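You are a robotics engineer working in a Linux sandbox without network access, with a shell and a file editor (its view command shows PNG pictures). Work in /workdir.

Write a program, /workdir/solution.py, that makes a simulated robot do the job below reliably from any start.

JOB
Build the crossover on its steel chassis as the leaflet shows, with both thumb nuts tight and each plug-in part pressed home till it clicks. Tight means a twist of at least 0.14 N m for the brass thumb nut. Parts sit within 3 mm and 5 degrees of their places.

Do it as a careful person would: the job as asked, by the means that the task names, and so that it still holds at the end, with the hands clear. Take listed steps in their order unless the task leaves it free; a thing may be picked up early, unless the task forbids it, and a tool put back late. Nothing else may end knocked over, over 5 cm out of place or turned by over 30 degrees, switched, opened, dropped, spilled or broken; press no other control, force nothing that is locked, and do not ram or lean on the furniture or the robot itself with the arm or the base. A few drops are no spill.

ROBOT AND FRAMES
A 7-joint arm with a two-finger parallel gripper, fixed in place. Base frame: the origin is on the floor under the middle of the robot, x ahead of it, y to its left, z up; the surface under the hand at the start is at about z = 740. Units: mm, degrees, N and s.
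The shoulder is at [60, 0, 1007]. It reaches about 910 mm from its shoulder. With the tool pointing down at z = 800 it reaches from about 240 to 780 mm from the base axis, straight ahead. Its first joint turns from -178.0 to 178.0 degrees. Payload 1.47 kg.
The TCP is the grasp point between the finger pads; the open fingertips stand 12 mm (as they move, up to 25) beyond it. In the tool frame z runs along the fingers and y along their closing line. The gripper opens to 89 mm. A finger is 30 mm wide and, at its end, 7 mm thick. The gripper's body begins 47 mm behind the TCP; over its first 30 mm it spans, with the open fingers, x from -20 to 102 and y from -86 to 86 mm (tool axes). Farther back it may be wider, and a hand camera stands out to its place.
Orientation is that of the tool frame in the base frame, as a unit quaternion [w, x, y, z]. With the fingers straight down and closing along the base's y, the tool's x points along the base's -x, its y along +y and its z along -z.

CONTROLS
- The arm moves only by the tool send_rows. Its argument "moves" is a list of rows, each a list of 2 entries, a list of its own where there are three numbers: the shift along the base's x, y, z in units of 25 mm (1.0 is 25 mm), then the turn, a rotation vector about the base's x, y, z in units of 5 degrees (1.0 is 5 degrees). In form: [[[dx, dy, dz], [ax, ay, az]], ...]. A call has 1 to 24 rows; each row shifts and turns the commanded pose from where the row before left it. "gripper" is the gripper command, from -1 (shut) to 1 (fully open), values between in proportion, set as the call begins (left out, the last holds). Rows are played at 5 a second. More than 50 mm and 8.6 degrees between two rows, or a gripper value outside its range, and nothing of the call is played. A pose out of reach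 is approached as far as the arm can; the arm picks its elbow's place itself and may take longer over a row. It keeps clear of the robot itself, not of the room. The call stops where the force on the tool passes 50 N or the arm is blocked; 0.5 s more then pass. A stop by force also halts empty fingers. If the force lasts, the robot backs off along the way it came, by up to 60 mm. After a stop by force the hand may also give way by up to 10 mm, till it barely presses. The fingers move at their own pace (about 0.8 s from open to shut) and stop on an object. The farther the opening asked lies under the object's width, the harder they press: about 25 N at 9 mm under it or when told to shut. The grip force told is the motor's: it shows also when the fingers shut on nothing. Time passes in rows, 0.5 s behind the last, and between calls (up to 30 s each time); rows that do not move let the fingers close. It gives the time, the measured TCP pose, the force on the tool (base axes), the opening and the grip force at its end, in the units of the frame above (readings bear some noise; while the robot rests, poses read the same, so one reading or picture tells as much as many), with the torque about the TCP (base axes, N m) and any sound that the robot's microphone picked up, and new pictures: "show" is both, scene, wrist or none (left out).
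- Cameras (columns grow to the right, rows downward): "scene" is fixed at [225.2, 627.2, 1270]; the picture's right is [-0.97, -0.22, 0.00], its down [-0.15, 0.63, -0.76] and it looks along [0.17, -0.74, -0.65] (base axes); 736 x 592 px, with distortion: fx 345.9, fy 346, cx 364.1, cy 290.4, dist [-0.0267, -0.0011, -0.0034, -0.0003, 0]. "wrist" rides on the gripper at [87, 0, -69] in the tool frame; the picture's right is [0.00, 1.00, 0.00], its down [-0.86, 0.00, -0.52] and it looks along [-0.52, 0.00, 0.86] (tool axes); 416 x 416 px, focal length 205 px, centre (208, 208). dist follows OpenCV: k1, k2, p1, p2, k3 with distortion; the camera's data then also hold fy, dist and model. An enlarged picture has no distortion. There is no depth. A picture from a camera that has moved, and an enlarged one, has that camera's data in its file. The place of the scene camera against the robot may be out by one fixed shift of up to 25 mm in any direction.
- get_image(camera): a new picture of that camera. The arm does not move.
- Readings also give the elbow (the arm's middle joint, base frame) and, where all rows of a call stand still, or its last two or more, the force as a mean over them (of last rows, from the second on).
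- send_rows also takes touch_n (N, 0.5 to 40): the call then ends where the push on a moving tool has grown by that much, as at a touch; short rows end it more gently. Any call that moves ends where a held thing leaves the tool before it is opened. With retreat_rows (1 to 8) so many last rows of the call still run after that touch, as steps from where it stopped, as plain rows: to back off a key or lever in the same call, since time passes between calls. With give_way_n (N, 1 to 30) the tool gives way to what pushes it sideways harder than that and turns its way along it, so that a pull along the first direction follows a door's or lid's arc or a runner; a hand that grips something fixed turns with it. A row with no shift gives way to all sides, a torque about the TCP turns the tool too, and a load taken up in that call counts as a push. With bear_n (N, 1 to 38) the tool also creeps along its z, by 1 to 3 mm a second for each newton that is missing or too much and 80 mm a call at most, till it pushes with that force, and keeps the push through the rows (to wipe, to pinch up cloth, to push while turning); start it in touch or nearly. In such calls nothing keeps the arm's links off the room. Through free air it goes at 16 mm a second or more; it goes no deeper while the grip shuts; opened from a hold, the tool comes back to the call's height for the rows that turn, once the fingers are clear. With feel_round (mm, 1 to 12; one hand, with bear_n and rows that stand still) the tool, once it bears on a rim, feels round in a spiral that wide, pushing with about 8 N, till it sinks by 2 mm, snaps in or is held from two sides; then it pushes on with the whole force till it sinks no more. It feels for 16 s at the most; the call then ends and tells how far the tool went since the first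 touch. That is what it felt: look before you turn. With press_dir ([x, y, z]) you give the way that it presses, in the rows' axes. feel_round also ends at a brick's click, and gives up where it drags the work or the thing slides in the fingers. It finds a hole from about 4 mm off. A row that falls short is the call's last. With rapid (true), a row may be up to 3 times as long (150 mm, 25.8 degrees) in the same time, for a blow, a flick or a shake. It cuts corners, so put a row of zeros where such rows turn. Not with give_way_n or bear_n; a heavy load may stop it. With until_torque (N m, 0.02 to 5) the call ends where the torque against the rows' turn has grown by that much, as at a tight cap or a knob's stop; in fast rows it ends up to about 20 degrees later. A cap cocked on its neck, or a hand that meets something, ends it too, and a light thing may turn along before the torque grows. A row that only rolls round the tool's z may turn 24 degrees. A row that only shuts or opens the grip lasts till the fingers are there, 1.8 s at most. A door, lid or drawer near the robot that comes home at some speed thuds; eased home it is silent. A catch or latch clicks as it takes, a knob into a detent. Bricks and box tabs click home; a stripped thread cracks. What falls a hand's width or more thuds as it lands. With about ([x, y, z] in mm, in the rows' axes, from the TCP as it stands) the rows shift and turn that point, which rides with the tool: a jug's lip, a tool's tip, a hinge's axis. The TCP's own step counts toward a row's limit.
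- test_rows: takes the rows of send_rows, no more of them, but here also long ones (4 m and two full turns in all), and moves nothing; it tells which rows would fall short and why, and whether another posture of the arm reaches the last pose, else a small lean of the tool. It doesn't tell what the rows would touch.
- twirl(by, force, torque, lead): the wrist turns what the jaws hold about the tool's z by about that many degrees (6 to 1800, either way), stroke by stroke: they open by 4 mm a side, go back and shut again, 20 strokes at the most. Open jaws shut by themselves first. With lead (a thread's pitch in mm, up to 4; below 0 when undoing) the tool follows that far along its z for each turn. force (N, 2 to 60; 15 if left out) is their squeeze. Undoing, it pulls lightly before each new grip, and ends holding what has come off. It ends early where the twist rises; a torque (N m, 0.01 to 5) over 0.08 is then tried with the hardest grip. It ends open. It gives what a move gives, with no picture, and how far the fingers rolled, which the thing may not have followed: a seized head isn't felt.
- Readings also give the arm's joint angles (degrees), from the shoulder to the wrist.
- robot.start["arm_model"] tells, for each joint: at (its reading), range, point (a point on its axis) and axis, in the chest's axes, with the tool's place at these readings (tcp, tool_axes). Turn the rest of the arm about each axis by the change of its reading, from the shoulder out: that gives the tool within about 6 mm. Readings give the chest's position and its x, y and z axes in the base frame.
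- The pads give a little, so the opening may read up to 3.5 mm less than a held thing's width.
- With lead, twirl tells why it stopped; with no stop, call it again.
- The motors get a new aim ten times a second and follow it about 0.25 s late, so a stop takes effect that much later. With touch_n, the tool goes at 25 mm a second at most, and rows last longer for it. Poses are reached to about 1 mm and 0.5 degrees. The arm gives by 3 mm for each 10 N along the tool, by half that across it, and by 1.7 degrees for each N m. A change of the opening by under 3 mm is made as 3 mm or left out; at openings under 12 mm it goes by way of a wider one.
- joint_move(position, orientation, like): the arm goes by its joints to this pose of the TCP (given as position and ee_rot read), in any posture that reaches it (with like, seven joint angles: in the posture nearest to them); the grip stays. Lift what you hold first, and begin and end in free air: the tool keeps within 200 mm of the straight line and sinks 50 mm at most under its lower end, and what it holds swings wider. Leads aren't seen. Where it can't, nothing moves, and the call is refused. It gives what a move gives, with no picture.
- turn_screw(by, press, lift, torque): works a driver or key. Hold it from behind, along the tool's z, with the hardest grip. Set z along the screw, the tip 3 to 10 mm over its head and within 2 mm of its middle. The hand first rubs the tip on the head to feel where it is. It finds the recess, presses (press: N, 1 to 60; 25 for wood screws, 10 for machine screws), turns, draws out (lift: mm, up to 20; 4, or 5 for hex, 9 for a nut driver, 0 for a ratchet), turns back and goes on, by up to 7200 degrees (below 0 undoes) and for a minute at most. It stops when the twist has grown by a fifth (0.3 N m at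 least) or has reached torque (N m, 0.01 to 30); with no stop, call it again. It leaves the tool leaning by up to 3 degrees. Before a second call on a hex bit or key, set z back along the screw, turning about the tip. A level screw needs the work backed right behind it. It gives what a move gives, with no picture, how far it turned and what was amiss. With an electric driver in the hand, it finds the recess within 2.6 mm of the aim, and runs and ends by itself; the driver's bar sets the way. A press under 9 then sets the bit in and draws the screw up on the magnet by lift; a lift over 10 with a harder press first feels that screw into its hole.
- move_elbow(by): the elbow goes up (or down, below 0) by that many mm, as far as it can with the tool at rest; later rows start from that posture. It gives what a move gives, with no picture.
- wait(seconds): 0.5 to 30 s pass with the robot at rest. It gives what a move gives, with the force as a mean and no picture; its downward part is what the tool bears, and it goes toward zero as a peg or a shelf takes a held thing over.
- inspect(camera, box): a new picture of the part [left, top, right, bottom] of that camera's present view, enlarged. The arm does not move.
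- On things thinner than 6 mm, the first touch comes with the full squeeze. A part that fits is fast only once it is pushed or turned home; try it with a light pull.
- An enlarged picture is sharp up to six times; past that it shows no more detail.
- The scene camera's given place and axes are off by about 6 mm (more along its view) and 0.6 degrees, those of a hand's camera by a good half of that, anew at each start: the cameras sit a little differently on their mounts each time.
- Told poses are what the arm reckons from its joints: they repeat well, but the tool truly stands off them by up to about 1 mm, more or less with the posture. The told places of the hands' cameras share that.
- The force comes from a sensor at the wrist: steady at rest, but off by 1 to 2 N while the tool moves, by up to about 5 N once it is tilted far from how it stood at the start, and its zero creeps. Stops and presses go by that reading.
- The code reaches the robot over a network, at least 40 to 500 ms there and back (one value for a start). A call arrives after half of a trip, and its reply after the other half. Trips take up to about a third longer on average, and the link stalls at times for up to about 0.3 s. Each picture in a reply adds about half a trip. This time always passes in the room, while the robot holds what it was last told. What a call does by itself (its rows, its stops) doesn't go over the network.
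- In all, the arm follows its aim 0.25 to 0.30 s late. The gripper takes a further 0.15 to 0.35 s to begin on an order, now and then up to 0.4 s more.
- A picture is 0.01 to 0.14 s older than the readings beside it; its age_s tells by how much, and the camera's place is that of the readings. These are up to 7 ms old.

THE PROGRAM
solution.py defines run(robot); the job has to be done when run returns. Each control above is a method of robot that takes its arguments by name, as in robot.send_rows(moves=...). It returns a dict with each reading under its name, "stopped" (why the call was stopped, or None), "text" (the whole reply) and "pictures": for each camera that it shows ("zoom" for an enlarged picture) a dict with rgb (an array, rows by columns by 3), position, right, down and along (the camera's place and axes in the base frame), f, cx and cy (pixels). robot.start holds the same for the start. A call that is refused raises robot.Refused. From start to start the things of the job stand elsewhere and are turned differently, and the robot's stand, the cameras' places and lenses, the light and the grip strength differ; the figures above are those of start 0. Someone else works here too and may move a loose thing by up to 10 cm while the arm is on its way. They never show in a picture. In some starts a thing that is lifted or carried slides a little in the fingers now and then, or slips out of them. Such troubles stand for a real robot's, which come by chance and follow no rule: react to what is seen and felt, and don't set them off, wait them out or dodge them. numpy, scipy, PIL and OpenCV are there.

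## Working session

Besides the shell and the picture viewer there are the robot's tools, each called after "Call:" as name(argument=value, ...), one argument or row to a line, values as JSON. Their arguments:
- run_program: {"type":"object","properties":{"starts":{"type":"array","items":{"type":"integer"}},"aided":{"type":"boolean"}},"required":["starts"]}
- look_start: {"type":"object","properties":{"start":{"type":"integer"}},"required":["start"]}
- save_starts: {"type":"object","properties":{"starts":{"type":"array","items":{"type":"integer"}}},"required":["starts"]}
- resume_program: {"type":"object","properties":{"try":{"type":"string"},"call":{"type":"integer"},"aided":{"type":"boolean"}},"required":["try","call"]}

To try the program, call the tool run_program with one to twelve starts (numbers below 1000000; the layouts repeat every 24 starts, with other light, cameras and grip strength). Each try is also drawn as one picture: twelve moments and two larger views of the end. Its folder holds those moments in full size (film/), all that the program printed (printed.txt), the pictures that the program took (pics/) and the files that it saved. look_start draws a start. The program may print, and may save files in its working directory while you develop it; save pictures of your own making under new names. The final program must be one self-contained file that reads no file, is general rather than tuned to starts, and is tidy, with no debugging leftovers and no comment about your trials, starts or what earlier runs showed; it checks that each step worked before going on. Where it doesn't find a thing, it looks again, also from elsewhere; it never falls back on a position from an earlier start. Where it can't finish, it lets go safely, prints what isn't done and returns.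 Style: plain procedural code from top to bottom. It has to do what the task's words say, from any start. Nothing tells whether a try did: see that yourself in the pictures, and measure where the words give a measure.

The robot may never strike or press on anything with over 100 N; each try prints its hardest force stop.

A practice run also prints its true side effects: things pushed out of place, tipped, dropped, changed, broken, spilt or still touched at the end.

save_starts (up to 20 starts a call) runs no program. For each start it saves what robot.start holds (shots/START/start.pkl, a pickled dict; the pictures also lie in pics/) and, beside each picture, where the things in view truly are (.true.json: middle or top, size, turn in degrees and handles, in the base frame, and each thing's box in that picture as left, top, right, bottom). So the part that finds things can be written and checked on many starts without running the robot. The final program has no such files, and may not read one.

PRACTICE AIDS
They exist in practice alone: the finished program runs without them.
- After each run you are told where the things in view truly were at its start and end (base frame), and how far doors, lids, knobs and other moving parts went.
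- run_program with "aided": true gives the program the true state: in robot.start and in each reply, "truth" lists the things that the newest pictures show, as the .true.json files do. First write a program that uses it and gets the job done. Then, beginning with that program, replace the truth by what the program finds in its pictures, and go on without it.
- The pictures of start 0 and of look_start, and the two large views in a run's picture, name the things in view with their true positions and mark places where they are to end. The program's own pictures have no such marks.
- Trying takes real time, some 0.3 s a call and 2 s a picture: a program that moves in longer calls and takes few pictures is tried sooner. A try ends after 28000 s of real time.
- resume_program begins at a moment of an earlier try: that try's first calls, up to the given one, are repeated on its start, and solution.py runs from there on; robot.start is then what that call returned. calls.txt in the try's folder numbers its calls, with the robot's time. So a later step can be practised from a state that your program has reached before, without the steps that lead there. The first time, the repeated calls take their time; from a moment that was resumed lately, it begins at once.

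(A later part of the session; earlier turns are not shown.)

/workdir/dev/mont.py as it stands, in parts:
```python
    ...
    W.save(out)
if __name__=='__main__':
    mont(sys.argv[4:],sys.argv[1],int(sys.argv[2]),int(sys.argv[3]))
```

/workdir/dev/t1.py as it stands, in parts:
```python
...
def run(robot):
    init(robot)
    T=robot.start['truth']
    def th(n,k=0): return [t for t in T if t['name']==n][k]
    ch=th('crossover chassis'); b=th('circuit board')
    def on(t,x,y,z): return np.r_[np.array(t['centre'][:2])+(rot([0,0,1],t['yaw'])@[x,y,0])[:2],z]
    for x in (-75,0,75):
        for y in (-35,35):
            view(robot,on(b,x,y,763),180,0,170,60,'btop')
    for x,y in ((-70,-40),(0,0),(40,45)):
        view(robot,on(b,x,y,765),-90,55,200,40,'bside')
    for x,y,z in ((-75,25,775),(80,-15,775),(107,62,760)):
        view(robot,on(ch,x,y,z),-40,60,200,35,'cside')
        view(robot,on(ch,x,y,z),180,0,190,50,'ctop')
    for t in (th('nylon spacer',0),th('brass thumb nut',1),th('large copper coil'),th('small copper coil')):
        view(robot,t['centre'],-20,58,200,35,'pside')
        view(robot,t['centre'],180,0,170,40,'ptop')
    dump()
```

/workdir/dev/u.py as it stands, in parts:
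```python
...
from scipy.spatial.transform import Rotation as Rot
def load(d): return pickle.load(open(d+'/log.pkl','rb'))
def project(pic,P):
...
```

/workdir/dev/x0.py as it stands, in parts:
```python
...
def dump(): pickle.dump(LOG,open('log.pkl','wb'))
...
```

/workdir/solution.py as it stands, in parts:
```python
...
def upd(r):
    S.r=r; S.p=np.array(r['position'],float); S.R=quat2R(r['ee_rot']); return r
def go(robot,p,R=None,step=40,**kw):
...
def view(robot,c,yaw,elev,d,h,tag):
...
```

View /workdir/pics/a.png

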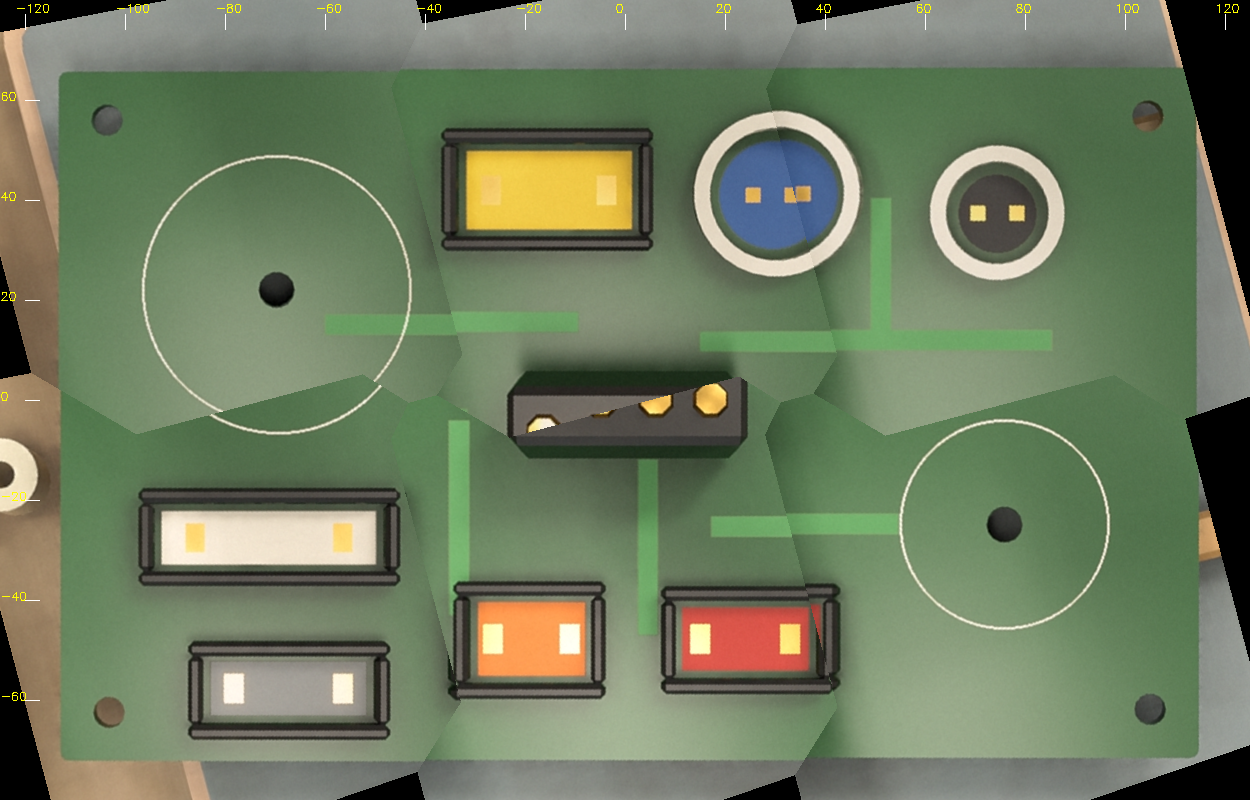

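```bash
mkdir -p /workdir/src; cd /workdir
cat > src/a_geom.py <<'EOF'
"""Builds the loudspeaker crossover on its chassis, in the order of the leaflet."""
import itertools
from types import SimpleNamespace

import cv2
import numpy as np
from scipy.spatial.transform import Rotation

# ---------------------------------------------------------------- geometry
# Poses are 4 x 4 matrices; lengths are mm, angles degrees.

X, Y, Z = np.eye(3)


def unit(v):
    v = np.asarray(v, float)
    return v / np.maximum(np.linalg.norm(v, axis=-1, keepdims=True), 1e-9)


def turn(axis, degrees):
    return Rotation.from_rotvec(unit(axis) * np.radians(degrees)).as_matrix()


def pose(p=(0, 0, 0), R=np.eye(3)):
    T = np.eye(4)
    T[:3, :3], T[:3, 3] = R, p
    return T


def inverse(T):
    return pose(-T[:3, :3].T @ T[:3, 3], T[:3, :3].T)


def apply(T, points):
    return np.asarray(points, float) @ T[:3, :3].T + T[:3, 3]


def shifted(T, shift):
    return pose(T[:3, 3] + shift, T[:3, :3])


def rotvec(R):
    return Rotation.from_matrix(R).as_rotvec()


def nudged(T, step):
    """T shifted by step[:3] and turned about its own origin by step[3:] (radians)."""
    return pose(T[:3, 3] + step[:3], Rotation.from_rotvec(step[3:]).as_matrix() @ T[:3, :3])


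def angle(a, b):
    return float(np.degrees(np.arccos(np.clip(unit(a) @ unit(b), -1, 1))))


def heading(v):
    return float(np.degrees(np.arctan2(v[1], v[0])))


def wrap(degrees):
    return (degrees + 180) % 360 - 180


def block(middle, size, is_round=False):
    """A solid: a box, or a cylinder along z."""
    return pose(middle), np.array(size, float) / 2, is_round


def placed(T, solids):
    return [(T @ S, half, is_round) for S, half, is_round in solids]


def distance(solids, points):
    """Signed distance from each point to the nearest of the solids."""
    nearest = np.full(len(points), 1e3)
    for S, half, is_round in solids:
        q = np.abs((points - S[:3, 3]) @ S[:3, :3])
        if is_round:
            q = np.stack([np.hypot(q[:, 0], q[:, 1]) - half[0], q[:, 2] - half[2]], 1)
        else:
            q = q - half
        gap = np.linalg.norm(np.maximum(q, 0), axis=1) + np.minimum(q.max(1), 0)
        nearest = np.minimum(nearest, gap)
    return nearest


def hidden(solids, eye, points):
    """Which of the points lie behind one of the solids as seen from the eye."""
    behind = np.zeros(len(points), bool)
    for S, half, is_round in solids:
        o, d = (eye - S[:3, 3]) @ S[:3, :3], (points - eye) @ S[:3, :3] + 1e-9
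        a, b = (-half - o) / d, (half - o) / d
        enter, leave = np.minimum(a, b).max(1), np.maximum(a, b).min(1)
        if is_round:
            dd, od = (d[:, :2] ** 2).sum(1), d[:, :2] @ o[:2]
            root = np.sqrt(np.maximum(od ** 2 - dd * (o[:2] @ o[:2] - half[0] ** 2), 0))
            enter, leave = np.maximum(enter, (-od - root) / dd), np.minimum(leave, (root - od) / dd)
        behind |= (np.minimum(leave, 1) - np.maximum(enter, 0)) * np.linalg.norm(d, axis=1) > 1.0
    return behind

EOF
cat > src/b_models.py <<'EOF'

# ---------------------------------------------------------------- what the things look like
# An edge is a row of sample points: place, direction, and the normals of the two faces that meet.

def line_edge(a, b, face1, face2, gap):
    a, b = np.array(a, float), np.array(b, float)
    n = max(2, int(np.linalg.norm(b - a) / gap))
    return np.array([[a + (b - a) * (i + 0.5) / n, unit(b - a), face1, face2] for i in range(n)])


def ring_edge(x, y, z, diameter, up=1, wall=1, gap=2.0):
    """A rim of a cylinder (wall=1), or of a hole or mark (wall=0), on a top (up=1) or bottom (-1)."""
    n = max(12, int(np.pi * diameter / gap))
    rows = []
    for a in np.arange(n) * 2 * np.pi / n:
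        out = np.array([np.cos(a), np.sin(a), 0])
        rows.append([out * diameter / 2 + (x, y, z), np.cross(Z, out), up * Z, out if wall else up * Z])
    return np.array(rows)


def frame_edge(x, y, z, length, width, up=1, wall=1, gap=2.0, inset=0.5):
    """The same for the four sides of a rectangle, left out near its corners."""
    rows = []
    for out, along, reach, run in ((X, Y, length, width), (Y, X, width, length)):
        for side in (-1, 1):
            middle, arm = out * side * reach / 2 + (x, y, z), along * (run / 2 - inset)
            rows.append(line_edge(middle - arm, middle + arm, up * Z, out * side if wall else up * Z, gap))
    return np.concatenate(rows)


def box_edges(length, width, height, gap=2.0):
    rows = [frame_edge(0, 0, up * height / 2, length, width, up, gap=gap, inset=1.5) for up in (-1, 1)]
    for sx, sy in itertools.product((-1, 1), repeat=2):
        corner = np.array([sx * length / 2, sy * width / 2, 0])
        rows.append(line_edge(corner - Z * (height / 2 - 1.5), corner + Z * (height / 2 - 1.5), sx * X, sy * Y, gap))
    return rows


def model(edges, solids, tubes=(), **more):
    """Tubes (x, y, lower z, upper z, diameter) are round walls, whose outline depends on the view."""
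    return SimpleNamespace(edges=np.concatenate(edges), solids=solids, tubes=tubes, **more)

EOF
cat > src/c_fit.py <<'EOF'

# ---------------------------------------------------------------- fitting models to pictures

def project(view, points):
    c = (points - view.T[:3, 3]) @ view.T[:3, :3]
    return c[..., :2] / np.maximum(c[..., 2:], 1e-3) * view.f + view.centre


def sample(image, pixels):
    pixels = np.float32(pixels).reshape(len(pixels), -1, 2)
    return cv2.remap(image, pixels, None, cv2.INTER_LINEAR, borderMode=cv2.BORDER_REPLICATE)


def in_picture(view, pixels, border=3):
    return ((pixels > border) & (pixels < np.array(view.rgb.shape[1::-1]) - 1 - border)).all(-1)


def outline(shape, T, view, others=()):
    """The edge points that a view shows of a thing: places, pixels and unit normals in the picture."""
    eye = apply(inverse(T), view.T[:3, 3])
    edges = shape.edges
    to_eye = unit(eye - edges[:, 0])
    edges = edges[np.maximum((edges[:, 2] * to_eye).sum(1), (edges[:, 3] * to_eye).sum(1)) > 0.08]
    points, along = [edges[:, 0]], [edges[:, 1]]
    for x, y, low, high, diameter in shape.tubes:
        flat = (eye - (x, y, 0)) * (1, 1, 0)
        if np.linalg.norm(flat) > diameter + 0.25 * abs(eye[2]):
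            heights = np.arange(low + 1, high - 0.5, 2.0)[:, None]
            for side in (-1, 1):
                out = turn(Z, side * np.degrees(np.arccos(diameter / 2 / np.linalg.norm(flat)))) @ unit(flat)
                points.append(out * diameter / 2 + (x, y, 0) + heights * Z)
                along.append(np.tile(Z, (len(heights), 1)))
    points, along = np.concatenate(points), np.concatenate(along) @ T[:3, :3].T
    shown = ~hidden(shape.solids, eye, points) if len(shape.solids) > 1 else np.ones(len(points), bool)
    points = apply(T, points)
    pixels = project(view, points)
    shown &= in_picture(view, pixels)
    shown[shown] = ~hidden(others, view.T[:3, 3], points[shown])
    shown[shown] = sample(view.masked, pixels[shown])[:, 0] == 0 if shown.any() else []
    way = unit(project(view, points + 0.1 * along) - pixels)
    return points[shown], pixels[shown], np.stack([-way[:, 1], way[:, 0]], 1)[shown]


def find_edges(view, pixels, normals, reach):
    """Looks along each normal for the likeliest edge; gives its offset in pixels and its quality."""
    steps = np.arange(-np.ceil(reach) - 2, np.ceil(reach) + 2.1)
    lines = pixels[:, None] + steps[None, :, None] * normals[:, None]
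    gx, gy = sample(view.gx, lines), sample(view.gy, lines)
    nx, ny = normals[:, None, 0:1], normals[:, None, 1:2]
    across = np.linalg.norm(gx * nx + gy * ny, axis=2)
    aside = np.linalg.norm(gx * ny - gy * nx, axis=2)
    left, mid, right = across[:, :-2], across[:, 1:-1], across[:, 2:]
    offset = steps[1:-1] + np.clip(0.5 * (right - left) / np.maximum(2 * mid - left - right, 1e-6), -0.5, 0.5)
    clean = np.maximum(mid - aside[:, 1:-1], 0) ** 2
    quality = clean / (clean + view.grain ** 2) * ((mid >= left) & (mid >= right))
    best = np.argmax(quality * np.exp(-(offset / reach) ** 2) * mid ** 0.2, axis=1)
    rows = np.arange(len(pixels))
    return offset[rows, best], quality[rows, best]


def edge_equations(shape, T, view, reach, others):
    """For each edge point: where it is, which way a shift shows, the shift seen (mm), and a weight."""
    points, pixels, normals = outline(shape, T, view, others)
    if len(points) < 4:
        return np.zeros((0, 3)), np.zeros((0, 3)), np.zeros(0), np.zeros(0)
    c = (points - view.T[:3, 3]) @ view.T[:3, :3]
    scale = c[:, 2] / view.f
    reach = max(reach, 1.3 * np.median(scale))
    offset, quality = find_edges(view, pixels, normals, reach / np.median(scale))
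    ways = np.c_[normals, -(normals * c[:, :2]).sum(1) / c[:, 2]] @ view.T[:3, :3].T
    shift = offset * scale
    return points, ways, shift, quality / (1 + (2 * shift / reach) ** 2) ** 2


def fit(shape, T, views, reaches=(4, 3, 2, 1.4, 1, 0.7, 0.5), slack=(5, 5, 5, 20, 20, 20), others=()):
    """Moves a model onto the edges in the views; slack tells how far it may be off, in mm and degrees.
    Gives the pose and the share of the model's edges that the pictures bear out."""
    stiffness = 0.5 / np.r_[slack[:3], np.radians(slack[3:])] ** 2
    gone, support = np.zeros(6), 0.0
    for reach in reaches:
        found = [edge_equations(shape, T, view, reach, others) for view in views]
        points, ways, shift, weight = (np.concatenate(part) for part in zip(*found))
        if len(points) < 8:
            return T, 0.0
        J = np.c_[ways, np.cross(points - T[:3, 3], ways)]
        H = (J.T * weight) @ J
        step = np.linalg.solve(H * (1 + 0.01 * np.eye(6)) + np.diag(stiffness), J.T @ (weight * shift) - stiffness * gone)
        T, gone, support = nudged(T, step), gone + step, weight.mean()
    return T, support


def as_view(picture, mount):
    """A picture made ready for fitting; mount is the correction to the camera's told pose."""
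    axes = np.array([picture['right'], picture['down'], picture['along']]).T
    told = pose(picture['position'], Rotation.from_matrix(axes).as_matrix())
    rgb = cv2.GaussianBlur(np.float32(picture['rgb']), (0, 0), 0.8)
    gx, gy = cv2.Sobel(rgb, -1, 1, 0, scale=1 / 8), cv2.Sobel(rgb, -1, 0, 1, scale=1 / 8)
    grain = max(2.0, 3 * float(np.median(np.linalg.norm(gx, axis=2))))
    return SimpleNamespace(told=told, T=told @ mount, f=picture['f'], rgb=rgb, gx=gx, gy=gy, grain=grain,
                           centre=np.array([picture['cx'], picture['cy']]) - 0.5,
                           masked=np.zeros(rgb.shape[:2], np.uint8))

EOF
cat > dev/geo1.py <<'EOF'
import sys; sys.path.insert(0,'/workdir/dev')
import pickle,glob
exec(open('/workdir/src/a_geom.py').read()+open('/workdir/src/b_models.py').read()+open('/workdir/src/c_fit.py').read())
def load(d): return pickle.load(open(d+'/log.pkl','rb'))
def save(f,im): cv2.imwrite(f,np.ascontiguousarray(np.uint8(np.clip(im,0,255))[...,::-1]))
def draw(view,items,k=2):
    im=cv2.resize(np.uint8(view.rgb),None,fx=k,fy=k,interpolation=cv2.INTER_CUBIC)
    for shape,T in items:
        for p in outline(shape,T,view)[1]:
            cv2.circle(im,tuple(int(round(x)) for x in ((p+0.5)*k-0.5)*16),14,(255,0,255),-1,cv2.LINE_AA,4)
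    return im
def calib(pairs,mount,reaches=(5,4,3,2,1.5,1,1,0.7,0.7,0.7)):
    # pairs: list of [shape,T,views]
    n=len(pairs); gone=np.zeros(6); st=0.5/np.r_[3,3,3,np.radians([.4,.4,.4])]**2
    for reach in reaches:
        H=np.zeros((6*n+6,)*2); g=np.zeros(6*n+6); sup=[]
        for i,(shape,T,views) in enumerate(pairs):
            for v in views:
                v.T=v.told@mount
                P,W,s,w=edge_equations(shape,T,v,reach,())
                if not len(P): continue
                J=np.zeros((len(P),6*n+6)); J[:,6*i:6*i+6]=np.c_[W,np.cross(P-T[:3,3],W)]
                J[:,-6:]=-np.c_[W@v.told[:3,:3],np.cross(P-v.T[:3,3],W)@v.told[:3,:3]]
                H+=(J.T*w)@J; g+=J.T@(w*s); sup.append(w.mean())
        H+=np.eye(len(g))*1e-3; H[-6:,-6:]+=np.diag(st)*10; g[-6:]-=st*10*gone
        d=np.linalg.solve(H,g); gone+=d[-6:]; mount=nudged(mount,d[-6:])
        for i in range(n): pairs[i][1]=nudged(pairs[i][1],d[6*i:6*i+6])
    for _,_,views in pairs:
        for v in views: v.T=v.told@mount
    return mount,np.round(sup,2)
def show(T): return np.round(T[:3,3],2), np.round(Rotation.from_matrix(T[:3,:3]).as_euler('xyz',degrees=True),2)
EOF
cat > dev/geo2.py <<'EOF'
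exec(open('/workdir/dev/geo1.py').read())
L=load('runs/008_start12')
F={}
F['out']=[frame_edge(0,0,0,230,140,inset=4,wall=0)]
for i,(sx,sy) in enumerate(itertools.product((-1,1),repeat=2)): F['h%d'%i]=('r',105*sx,60*sy,0,6.2)
F['hl']=('r',-71,26,0,7.2);F['hs']=('r',76,-22,0,7.2)
F['ye']=('f',-16,46,0,33.6,16);F['wh']=('f',-73,-24.3,0,43.6,11);F['gr']=('f',-69,-55,0,31.6,11);F['or']=('f',-20,-45,0,21.6,15);F['re']=('f',24,-45,0,25.6,13)
F['bl']=('r',30,45,0,22);F['bk']=('r',75,41,0,16)
F['t1']=('f',-36,19,0,51,4);F['t2']=('f',50,15,0,71,4);F['t3']=('f',36,-22,0,38,4);F['t4']=('f',-34,-18,0,4,32);F['t5']=('f',4,-27,0,4,34);F['t6']=('f',51,30,0,4,27)
F['blr']=('r',30,45,6,33);F['bkr']=('r',75,41,6,27);F['blri']=('r',30,45,6,27);F['bkri']=('r',75,41,6,21)
def edges(f):
    if isinstance(f,list): return f[0]
    return ring_edge(*f[1:],wall=0,gap=1) if f[0]=='r' else frame_edge(*f[1:],wall=0,gap=1)
views=[as_view(e['pic'],np.eye(4)) for e in L if e['tag']=='btop']
T=pose([652,373,763],turn(Z,-15))
for it in range(4):
    B=model([edges(f) for k,f in F.items() if not k.endswith(('r','ri')) or k in('gr','or')],[])
    # each view on its own
    Ts=[fit(B,T,[v],reaches=(6,5,4,3,2,1.5,1,.7,.5,.4))[0] for v in views] if it==0 else [fit(B,t,[v],reaches=(1,.7,.5,.4,.4))[0] for v,t in zip(views,Ts)]
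    if it==0:
        pr=[[B,Ts[2],views]]; m,s=calib(pr,np.eye(4)); print(show(m),s,show(pr[0][1])); Ts=[pr[0][1]]*6
    else:
        pr=[[B,Ts[2],views]]; m,s=calib(pr,m,(1,.7,.5,.5)); Ts=[pr[0][1]]*6; print(show(m),s,show(pr[0][1]))
    for k,f in F.items():
        if k=='out': continue
        for reach in (1.2,.8,.5):
            f=F[k]; A=[];b=[];W=[]
            for v,t in zip(views,Ts):
                P,w,s,q=edge_equations(model([edges(f)],[]),t,v,reach,())
                if not len(P): continue
                l=apply(inverse(t),P)-f[1:4]; w=w@t[:3,:3]
                if f[0]=='r': c=[(w*l).sum(1)/f[4]]
                else: c=[w[:,0]*l[:,0]/f[4],w[:,1]*l[:,1]/f[5]]
                A.append(np.c_[w[:,0],w[:,1],w[:,2]*(f[3]>0),np.array(c).T]);b.append(s);W.append(q)
            A=np.concatenate(A);b=np.concatenate(b);W=np.concatenate(W)
            d=np.linalg.solve((A.T*W)@A+np.eye(A.shape[1])*.02,A.T@(W*b))
            if k[0]=='h' and k[1] in '0123' and it<3: d[:2]=0
            F[k]=(f[0],)+tuple(np.array(f[1:])+d)
for k,f in F.items():
    if k!='out': print(k,np.round(f[1:],2))
B=model([edges(f) for k,f in F.items()],[])
save('pics/a.png',np.hstack([draw(views[i],[(B,Ts[i])]) for i in (0,3)]))
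EOF
python3 dev/geo2.py
```

```text
(array([-0.,  0., -0.]), array([ 0.03,  0.04, -0.22])) [0.33 0.14 0.32 0.15 0.22 0.23] (array([651.48, 371.58, 759.18]), array([ -6.72,  -2.61, -13.89]))
(array([-0.01,  0.  ,  0.  ]), array([ 0.05,  0.08, -0.32])) [0.42 0.06 0.54 0.16 0.29 0.1 ] (array([651.52, 371.65, 759.96]), array([ -5.11,  -3.86, -13.89]))
(array([-0.,  0.,  0.]), array([ 0.06,  0.1 , -0.36])) [0.58 0.09 0.61 0.26 0.31 0.26] (array([651.55, 371.58, 759.8 ]), array([ -5.02,  -3.85, -13.93]))
(array([-0.  , -0.  ,  0.01]), array([ 0.08,  0.12, -0.37])) [0.57 0.13 0.59 0.29 0.3  0.31] (array([651.59, 371.51, 759.52]), array([ -5.22,  -3.71, -13.96]))
h0 [-104.59  -60.16    0.      6.37]
h1 [-105.29   61.26    0.      6.11]
h2 [104.68 -60.09   0.     5.88]
h3 [105.15  60.65   0.     7.1 ]
hl [-70.23  26.04   0.     7.77]
hs [ 76.59 -23.53   0.     6.68]
ye [-16.14  45.07   0.    33.71  18.06]
wh [-72.93 -24.4    0.    44.74  11.25]
gr [-68.57 -54.87   0.    33.06  11.92]
or [-20.43 -45.53   0.    22.15  16.03]
re [ 24.13 -45.41   0.    26.21  14.63]
bl [30.63 44.33  0.   23.66]
bk [75.06 40.05  0.   16.86]
t1 [-34.95  18.35   0.    51.68   4.62]
t2 [50.71 15.9   0.   70.54  2.84]
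t3 [ 36.09 -21.73   0.    38.09   3.94]
t4 [-34.25 -17.67   0.     4.37  33.39]
t5 [  4.43 -27.75   0.     4.05  35.73]
t6 [51.48 29.61  0.    4.19 27.31]
blr [30.26 44.68  1.78 31.52]
bkr [74.97 40.08  5.63 25.48]
blri [30.44 45.03  4.89 27.59]
bkri [75.1  40.1   5.89 21.18]
```

```bash
cd /workdir; python3 - <<'EOF'
s=open('dev/geo2.py').read()
s=s.replace("T=pose([652,373,763],turn(Z,-15))","T=pose([652,373,761.5],turn(Z,-14.8))@pose([0.7,-3,0])")
s=s.replace("Ts=[fit(B,T,[v],reaches=(6,5,4,3,2,1.5,1,.7,.5,.4))[0] for v in views] if it==0 else","Ts=[fit(B,T,views,reaches=(2,2,1.5,1,.7,.5,.4),slack=(3,3,3,.01,.01,2))[0]]*6 if it==0 else")
s=s.replace("m,s=calib(pr,np.eye(4))","m,s=calib(pr,np.eye(4),(1.5,1,1,.7,.5))")
s=s.replace("33.6,16)","34,16)").replace("43.6,11","44,11").replace("31.6,11","32,11").replace("21.6,15","22,15").replace("25.6,13","26,13")
open('dev/geo2.py','w').write(s)
EOF
python3 dev/geo2.py
```

```text
(array([ 0.  , -0.01, -0.  ]), array([ 0.01,  0.03, -0.11])) [0.34 0.38 0.52 0.18 0.16 0.2 ] (array([651.71, 369.86, 758.63]), array([  0.66,  -0.5 , -14.82]))
(array([ 0.01, -0.02, -0.  ]), array([-0.01,  0.05, -0.3 ])) [0.71 0.68 0.68 0.67 0.49 0.63] (array([651.66, 369.92, 758.15]), array([  0.7 ,  -0.15, -14.79]))
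(array([ 0.02, -0.02, -0.01]), array([-0.02,  0.04, -0.34])) [0.74 0.76 0.73 0.74 0.69 0.71] (array([651.66, 369.97, 757.95]), array([  0.63,  -0.03, -14.78]))
(array([ 0.02, -0.03, -0.01]), array([-0.03,  0.04, -0.35])) [0.75 0.76 0.74 0.75 0.75 0.73] (array([651.68, 370.  , 757.91]), array([  0.6 ,  -0.  , -14.76]))
h0 [-104.86  -59.95    0.      6.41]
h1 [-104.87   59.99    0.      6.39]
h2 [105.3  -59.77   0.     6.4 ]
h3 [104.8   60.35   0.     6.36]
hl [-69.99  25.25   0.     7.19]
hs [ 75.13 -21.67   0.     7.29]
ye [-16.04  45.31   0.    33.97  16.15]
wh [-72.69 -23.83   0.    45.59  11.05]
gr [-69.92 -55.01   0.    30.93  10.98]
or [-19.93 -45.03   0.    21.9   15.27]
re [ 24.2  -44.92   0.    26.33  13.12]
bl [29.98 44.3   0.   22.15]
bk [73.98 40.2   0.   15.98]
t1 [-35.04  18.16   0.    50.05   4.27]
t2 [50.14 14.21  0.   70.44  4.24]
t3 [ 35.5  -21.68   0.    37.17   4.31]
t4 [-34.99 -18.19   0.     4.24  31.76]
t5 [  3.95 -26.     0.     4.1   36.45]
t6 [50.01 29.65  0.    4.25 27.52]
blr [29.89 44.38  3.95 32.96]
bkr [73.97 40.36  5.95 26.67]
blri [29.89 44.38  3.97 26.53]
bkri [73.97 40.36  5.91 20.3 ]
```

View /workdir/pics/a.png

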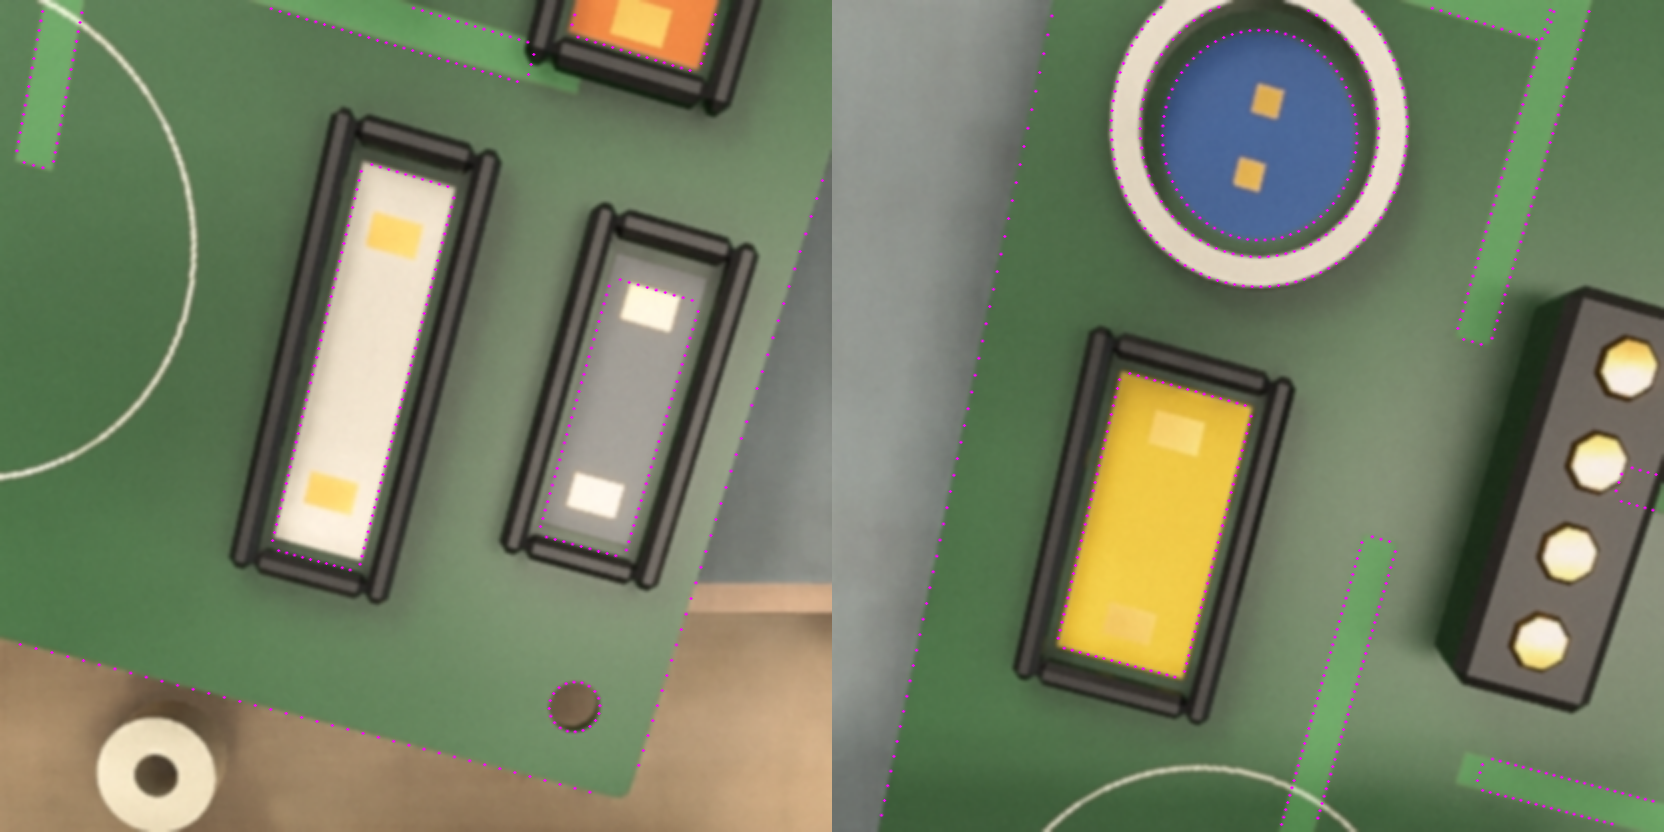

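```bash
cd /workdir; cat > dev/geo2.py <<'EOF'
exec(open('/workdir/dev/geo1.py').read())
def edges(f):
    return ring_edge(*f[1:],wall=0,gap=1) if f[0]=='r' else frame_edge(*f[1:],wall=0,gap=1)
def refine(f,views,Ts,reaches=(1.2,.8,.5,.4),dz=True,others=()):
    for reach in reaches:
        A=[];b=[];W=[]
        for v,t in zip(views,Ts):
            P,w,s,q=edge_equations(model([edges(f)],[]),t,v,reach,placed(t,others))
            if not len(P): continue
            l=apply(inverse(t),P)-f[1:4]; w=w@t[:3,:3]
            if f[0]=='r': c=[(w*l).sum(1)/f[4]]
            else: c=[w[:,0]*l[:,0]/f[4],w[:,1]*l[:,1]/f[5]]
            A.append(np.c_[w[:,0],w[:,1],w[:,2]*dz,np.array(c).T]);b.append(s);W.append(q)
        A=np.concatenate(A);b=np.concatenate(b);W=np.concatenate(W)
        d=np.linalg.solve((A.T*W)@A+np.eye(A.shape[1])*.02,A.T@(W*b))
        f=(f[0],)+tuple(np.array(f[1:])+d)
    return np.round(f[1:],2),round(W.mean(),2)
base=[('f',0,0,0,230,140)]+[('r',105*a,60*b,0,6.4) for a in(-1,1) for b in (-1,1)]+[('r',-70,25,0,7.2),('r',75,-22,0,7.2),('f',-16,45,0,34,16),('f',-20,-45,0,22,15),('f',24,-45,0,26,13),('r',30,44,0,22),('r',74,40,0,16),('f',-35,18,0,50,4.2),('f',50,14,0,70,4.2)]
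B=model([edges(f) for f in base],[block((0,0,10),(44,14,20))]*2)
if __name__=='__main__':
  L=load('runs/008_start12')
  views=[as_view(e['pic'],np.eye(4)) for e in L if e['tag']=='btop']
  T=pose([651.7,370,758],Rotation.from_euler('xyz',[.6,0,-14.8],degrees=True).as_matrix())
  pr=[[B,T,views]]; m,s=calib(pr,nudged(np.eye(4),np.r_[0,0,0,0,0,np.radians(-.35)]),(1,.7,.5,.5,.4)); Ts=[pr[0][1]]*6; print(s,show(m))
  for f in [('f',-72,-24,0,44,11),('f',-68,-55,0,32,11),('f',-20,-45,0,22,15),('f',24,-45,0,26,13),('f',-16,45,0,34,16),('r',30,44,0,22),('r',74,40,0,16),('f',40,-22,0,46,4.2),('f',-35,-20,0,4.2,36),('f',4,-26,0,4.2,36),('f',50,29,0,4.2,30)]: print(f,refine(f,views,Ts,(.8,.6,.4),False))
  for f in [('r',30,44,6,33),('r',30,44,6,26.5),('r',74,40,6,26.6),('r',74,40,6,20.4),('f',0,0,18,44,14),('f',0,0,20,44,14)]: print(f,refine(f,views,Ts))
  L=load('runs/007_start4')
  views=[as_view(e['pic'],np.eye(4)) for e in L if e['tag']=='circuit board']
  T=pose([627,493,762],turn(Z,-23))
  pr=[[B,T,views]]; m,s=calib(pr,np.eye(4),(5,4,3,3,2,2,1.5,1,1,.7,.5,.5)); Ts=[pr[0][1]]*5; print(s,show(m),show(Ts[0]))
  for f in [('r',30,44,6,33),('r',30,44,4,33),('r',74,40,6,26.6),('r',74,40,4,26.6),('f',0,0,18,44,14),('f',0,0,20,44,14)]: print(f,refine(f,views,Ts))
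  views=[as_view(e['pic'],m) for e in L if e['tag']=='crossover chassis']
  C=model([frame_edge(0,0,0,250,160,wall=0)]+[ring_edge(x,y,12,16,wall=0,gap=1) for x,y in((-70,25),(75,-22))],[])
  T,s=fit(C,pose([637,168,747],turn(Z,98)),views,reaches=(3,2,1.5,1,1,.7,.7),slack=(3,3,3,1,1,2)); print(show(T),s)
  pr=[[C,T,views]]; m,s=calib(pr,m,(1,1,.7,.5,.5)); T=pr[0][1]; print(s,show(m),show(T))
  pickle.dump((m,T),open('dev/c4.pkl','wb'))
  Ts=[T]*5
  for f in [('f',0,0,0,250,160),('r',-70,25,12,16),('r',75,-22,12,16),('r',-70,25,52,4),('r',75,-22,46,4),('r',105,60,22,2.2),('r',-105,60,22,2.2)]: print(f,refine(f,views,Ts))
  save('pics/a.png',np.hstack([draw(views[i],[(C,T)]) for i in (2,4)]))
EOF
python3 dev/geo2.py
```

```text
[0.8  0.79 0.51 0.62 0.8  0.75] (array([ 0.01, -0.  , -0.  ]), array([-0.04, -0.01, -0.35]))
('f', -72, -24, 0, 44, 11) (array([-72.05, -23.95,   0.  ,  44.15,  11.05]), np.float64(0.89))
('f', -68, -55, 0, 32, 11) (array([-67.9 , -55.08,   0.  ,  31.87,  10.95]), np.float64(0.94))
('f', -20, -45, 0, 22, 15) (array([-20.06, -45.17,   0.  ,  21.99,  15.23]), np.float64(0.81))
('f', 24, -45, 0, 26, 13) (array([ 23.97, -45.11,   0.  ,  26.14,  13.07]), np.float64(0.76))
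('f', -16, 45, 0, 34, 16) (array([-16.05,  45.15,   0.  ,  33.95,  16.19]), np.float64(0.85))
('r', 30, 44, 0, 22) (array([29.97, 44.09,  0.  , 22.15]), np.float64(0.77))
('r', 74, 40, 0, 16) (array([73.96, 39.95,  0.  , 15.99]), np.float64(0.92))
('f', 40, -22, 0, 46, 4.2) (array([ 39.92, -21.89,   0.  ,  46.21,   4.32]), np.float64(0.66))
('f', -35, -20, 0, 4.2, 36) (array([-35.05, -19.59,   0.  ,   4.23,  35.35]), np.float64(0.54))
('f', 4, -26, 0, 4.2, 36) (array([  3.86, -26.19,   0.  ,   4.1 ,  36.41]), np.float64(0.7))
('f', 50, 29, 0, 4.2, 30) (array([49.97, 28.57,  0.  ,  4.23, 29.23]), np.float64(0.63))
('r', 30, 44, 6, 33) (array([29.88, 44.14,  4.2 , 32.97]), np.float64(0.86))
('r', 30, 44, 6, 26.5) (array([29.88, 44.13,  4.21, 26.53]), np.float64(0.86))
('r', 74, 40, 6, 26.6) (array([73.95, 40.06,  6.01, 26.68]), np.float64(0.99))
('r', 74, 40, 6, 20.4) (array([73.96, 40.06,  5.99, 20.3 ]), np.float64(0.98))
('f', 0, 0, 18, 44, 14) (array([-2.000e-01,  2.000e-02,  1.914e+01,  4.369e+01,  1.323e+01]), np.float64(0.9))
('f', 0, 0, 20, 44, 14) (array([-0.2 ,  0.06, 21.26, 43.09, 14.  ]), np.float64(0.89))
[0.53 0.57 0.6  0.58 0.5 ] (array([1.16, 0.92, 0.51]), array([0.11, 0.2 , 0.02])) (array([626.8 , 492.73, 762.91]), array([ 1.000e-02,  9.000e-02, -2.269e+01]))
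('r', 30, 44, 6, 33) (array([29.93, 43.99,  5.09, 33.23]), np.float64(0.87))
('r', 30, 44, 4, 33) (array([29.93, 44.  ,  5.07, 33.23]), np.float64(0.87))
('r', 74, 40, 6, 26.6) (array([73.96, 40.01,  5.04, 27.22]), np.float64(0.84))
('r', 74, 40, 4, 26.6) (array([73.96, 40.01,  5.02, 27.22]), np.float64(0.85))
('f', 0, 0, 18, 44, 14) (array([-9.000e-02, -2.000e-02,  1.857e+01,  4.432e+01,  1.325e+01]), np.float64(0.34))
('f', 0, 0, 20, 44, 14) (array([-0.11, -0.08, 20.05, 43.8 , 13.78]), np.float64(0.33))
(array([637.55, 167.83, 748.32]), array([ 0.39,  0.16, 98.61])) 0.35145278228781546
[0.64 0.47 0.38 0.49 0.61] (array([1.36, 0.97, 0.47]), array([ 0.23,  0.15, -0.02])) (array([637.45, 167.64, 747.57]), array([3.200e-01, 5.000e-02, 9.874e+01]))
('f', 0, 0, 0, 250, 160) (array([-5.0000e-02,  2.5000e-01,  5.8000e-01,  2.4965e+02,  1.5912e+02]), np.float64(0.67))
('r', -70, 25, 12, 16) (array([-70.05,  25.15,  12.72,  16.6 ]), np.float64(0.34))
('r', 75, -22, 12, 16) (array([ 74.91, -22.18,  13.11,  16.25]), np.float64(0.29))
('r', -70, 25, 52, 4) (array([-70.55,  25.5 ,  50.05,   3.75]), np.float64(0.32))
('r', 75, -22, 46, 4) (array([ 75.25, -21.65,  44.49,   3.68]), np.float64(0.57))
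('r', 105, 60, 22, 2.2) (array([104.42,  59.56,  22.76,   1.23]), np.float64(0.2))
('r', -105, 60, 22, 2.2) (array([-104.9 ,   59.8 ,   22.27,    1.06]), np.float64(0.23))
```

```bash
cd /workdir; cat >> src/b_models.py <<'EOF'

PINS = [(-105, -60), (105, -60), (105, 60), (-105, 60)]
STUDS = {'large coil': (-70, 25, 51), 'small coil': (75, -22, 46)}     # place and height over the plate
SOCKETS = {'blue can': (30, 44), 'black can': (74, 40), 'yellow capacitor': (-16, 45), 'red capacitor': (24, -45),
           'white resistor': (-72, -24), 'grey resistor': (-68, -55), 'terminal plug': (-20, -45)}
PLATE, PIN, SPACER, BOARD, SOCKET, HANDLE = 8, 22, 12, 3, 5, (44, 14, 20)    # heights; the board's middle block


def round_part(diameter, height, bore=0.0):
    edges = [ring_edge(0, 0, up * height / 2, diameter, up) for up in (-1, 1)]
    if bore:
        edges += [ring_edge(0, 0, up * height / 2, bore, up, wall=0, gap=1.0) for up in (-1, 1)]
    size = np.array([diameter, diameter, height], float)
    return model(edges, [block((0, 0, 0), size, True)], [(0, 0, -height / 2, height / 2, diameter)],
                 size=size, is_round=True, bore=bore)


def box_part(*size):
    return model(box_edges(*size), [block((0, 0, 0), size)], size=np.array(size, float), is_round=False, bore=0)


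def chassis_model():
    """Its origin is the middle of the plate's upper face."""
    edges = [frame_edge(0, 0, -0.4, 250, 160, gap=4, inset=3)]
    solids, tubes = [block((0, 0, -PLATE / 2), (250, 160, PLATE))], []
    for x, y, height in STUDS.values():
        edges += [ring_edge(x, y, 0, 18, -1, gap=1.2), ring_edge(x, y, SPACER - 1.2, 18, gap=1.2),
                  ring_edge(x, y, height, 4, wall=0)]
        solids += [block((x, y, SPACER / 2 - 0.6), (18, 18, SPACER - 1.2), True), block((x, y, height / 2), (6, 6, height), True)]
        tubes += [(x, y, 0, SPACER - 1.2, 18), (x, y, SPACER, height - 2, 6)]
    for x, y in PINS:
        edges.append(ring_edge(x, y, 0, 5, -1))
        solids.append(block((x, y, PIN / 2), (5, 5, PIN), True))
        tubes.append((x, y, 0, PIN - 3, 5))
    return model(edges, solids, tubes)


def board_model():
    """Its origin is the middle of the upper face."""
    edges = [frame_edge(0, 0, 0, 230, 140, wall=0, gap=5, inset=4), frame_edge(0, 0, HANDLE[2], *HANDLE[:2], wall=0, gap=4)]
    edges += [ring_edge(x, y, 0, 6.4, wall=0) for x, y in PINS]
    edges += [ring_edge(x, y, 0, 7.2, wall=0) for x, y, _ in STUDS.values()]
    tracks = [(-35, 18, 50, 4.2), (50, 14, 70, 4.2), (40, -22, 46, 4.2), (-35, -20, 4.2, 36), (4, -26, 4.2, 36), (50, 29, 4.2, 30)]
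    edges += [frame_edge(x, y, 0, length, width, wall=0, gap=4) for x, y, length, width in tracks]
    solids = [block((0, 0, -BOARD / 2), (230, 140, BOARD)), block((0, 0, HANDLE[2] / 2), HANDLE)]
    for name, (x, y) in SOCKETS.items():
        length, width, _ = MODELS[name].size
        if MODELS[name].is_round:
            edges += [ring_edge(x, y, SOCKET, length + more, wall=0) for more in (0.8, 7.2)]
            continue
        edges.append(frame_edge(x, y, 0, length - 2, width - 2, wall=0))
        for side in (-1, 1):
            solids += [block((x, y + side * (width / 2 + 2), SOCKET / 2), (length + 7, 3, SOCKET)),
                       block((x + side * (length / 2 + 2), y, SOCKET / 2), (3, width, SOCKET))]
    return model(edges, solids)


MODELS = {'spacer': round_part(16, 12, 5.8), 'nut': round_part(21.6, 13, 6.4),
          'large coil': round_part(52, 24, 7.2), 'small coil': round_part(40, 19, 7.2),
          'blue can': round_part(26, 40), 'black can': round_part(20, 32),
          'yellow capacitor': box_part(36, 18, 28), 'red capacitor': box_part(28, 15, 24),
          'white resistor': box_part(46, 13, 19), 'grey resistor': box_part(34, 13, 19),
          'terminal plug': box_part(24, 17, 21), 'chassis': chassis_model()}
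MODELS['board'] = board_model()

EOF
cat > dev/geo3.py <<'EOF'
exec(open('/workdir/dev/geo1.py').read())
for s in (0,4,19):
  L=load(f'runs/007_start{s}')
  tr={t['name']:t for e in L if e['truth'] for t in e['truth']}
  out=[]
  for name,key,z in (('crossover chassis','chassis',748),('circuit board','board',763)):
    t=tr[name]; views=[as_view(e['pic'],np.eye(4)) for e in L if e['tag']==name]
    T=pose(t['centre'][:2]+[z],turn(Z,t['yaw']))
    if t['tilt']:
        T=max((fit(MODELS[key],pose(t['centre'][:2]+[t['centre'][2]-9],turn(turn(Z,a)@X,t['tilt'])@turn(Z,t['yaw'])),views,(6,5,4,3,3,2,2,1.5)) for a in range(0,360,45)),key=lambda a:a[1])[0]
    pr=[[MODELS[key],T,views]]; m,sup=calib(pr,np.eye(4),(5,4,3,3,2,2,1.5,1,1,.7,.5,.5)); print(s,key,sup,show(m),show(pr[0][1]),t['centre'],t['yaw'])
L=load('runs/008_start12')
V={k:[as_view(e['pic'],np.eye(4)) for e in L if e['tag'] in k] for k in (('cside','ctop'),('btop',),('pside','ptop'))}
vc,vb,vp=V.values()
pr=[[MODELS['chassis'],pose([641,72,748],turn(Z,-85)),vc],[MODELS['board'],pose([651.7,370,758],turn(Z,-14.8)),vb]]
for i,(k,p) in enumerate((('spacer',[523,397,746]),('nut',[638,-328,754]),('large coil',[756,-126,760]),('small coil',[768,-243,757]))):
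    pr.append([MODELS[k],pose(p),vp[2*i:2*i+2]])
m,sup=calib(pr,np.eye(4),(6,6,5,5,4,3,3,2,2,1.5,1,1,.7,.5,.5)); print(sup,show(m),[show(p[1]) for p in pr])
ims=[draw(vc[i],[pr[0][:2]],1.2) for i in (0,2,4)]+[draw(vp[2*i],[pr[2+i][:2]],1.2) for i in range(3)]
save('pics/a.png',np.vstack([np.hstack(ims[:3]),np.hstack(ims[3:])]))
EOF
python3 dev/geo3.py
```

```text
0 chassis [0.43 0.43 0.48 0.29 0.43] (array([2.11, 1.15, 0.71]), array([0.04, 0.16, 0.03])) (array([599.43, 128.15, 754.99]), array([-0.08,  0.1 , 11.65])) [600.0, 127.0, 770.0] 11.0
0 board [0.57 0.59 0.57 0.57 0.59] (array([ 1.96, -0.02, -0.12]), array([-0.34,  0.16,  0.04])) (array([522.44, 415.74, 764.2 ]), array([-0.05, -6.65, 15.84])) [523.0, 415.0, 765.0] 16.0
4 chassis [0.38 0.4  0.36 0.49 0.38] (array([1.42, 1.57, 0.92]), array([0.35, 0.13, 0.04])) (array([637.1 , 167.55, 747.87]), array([-1.000e-01,  5.000e-02,  9.863e+01])) [637.0, 168.0, 770.0] 98.0
4 board [0.51 0.49 0.51 0.5  0.5 ] (array([1.47, 1.02, 0.59]), array([0.15, 0.14, 0.03])) (array([626.87, 492.79, 762.86]), array([ -0.19,   0.13, -22.75])) [627.0, 493.0, 772.0] -23.0
19 chassis [0.31 0.31 0.41 0.32 0.37] (array([3.14, 0.89, 0.5 ]), array([-0.02,  0.13,  0.03])) (array([761.76, 160.19, 751.92]), array([-7.00e-02,  8.00e-02,  9.67e+01])) [762.0, 160.0, 770.0] 97.0
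19 board [0.12 0.21 0.17 0.15 0.2 ] (array([ 0.17, -0.3 , -0.19]), array([-0.05,  0.21,  0.15])) (array([655.92, 466.55, 762.46]), array([-8.63,  1.67, 91.56])) [656.0, 466.0, 769.0] 92.0
[0.5  0.49 0.39 0.27 0.4  0.29 0.74 0.7  0.6  0.59 0.64 0.61 0.86 0.88
 0.61 0.69 0.72 0.89 0.69 0.82] (array([-2.24, -1.48, -3.03]), array([ 0.01,  0.03, -0.2 ])) [(array([643.13,  70.5 , 747.66]), array([-6.00e-01,  8.00e-02, -8.48e+01])), (array([654.01, 372.4 , 760.62]), array([ -0.19,  -0.06, -14.71])), (array([525.08, 396.34, 742.54]), array([ 0.53, -0.47, -0.03])), (array([ 640.09, -329.3 ,  751.08]), array([ 0.69,  0.45, -0.04])), (array([ 758.12, -126.49,  756.5 ]), array([0.31, 0.32, 0.  ])), (array([ 770.42, -243.69,  754.19]), array([ 0.4 ,  0.21, -0.  ]))]
```

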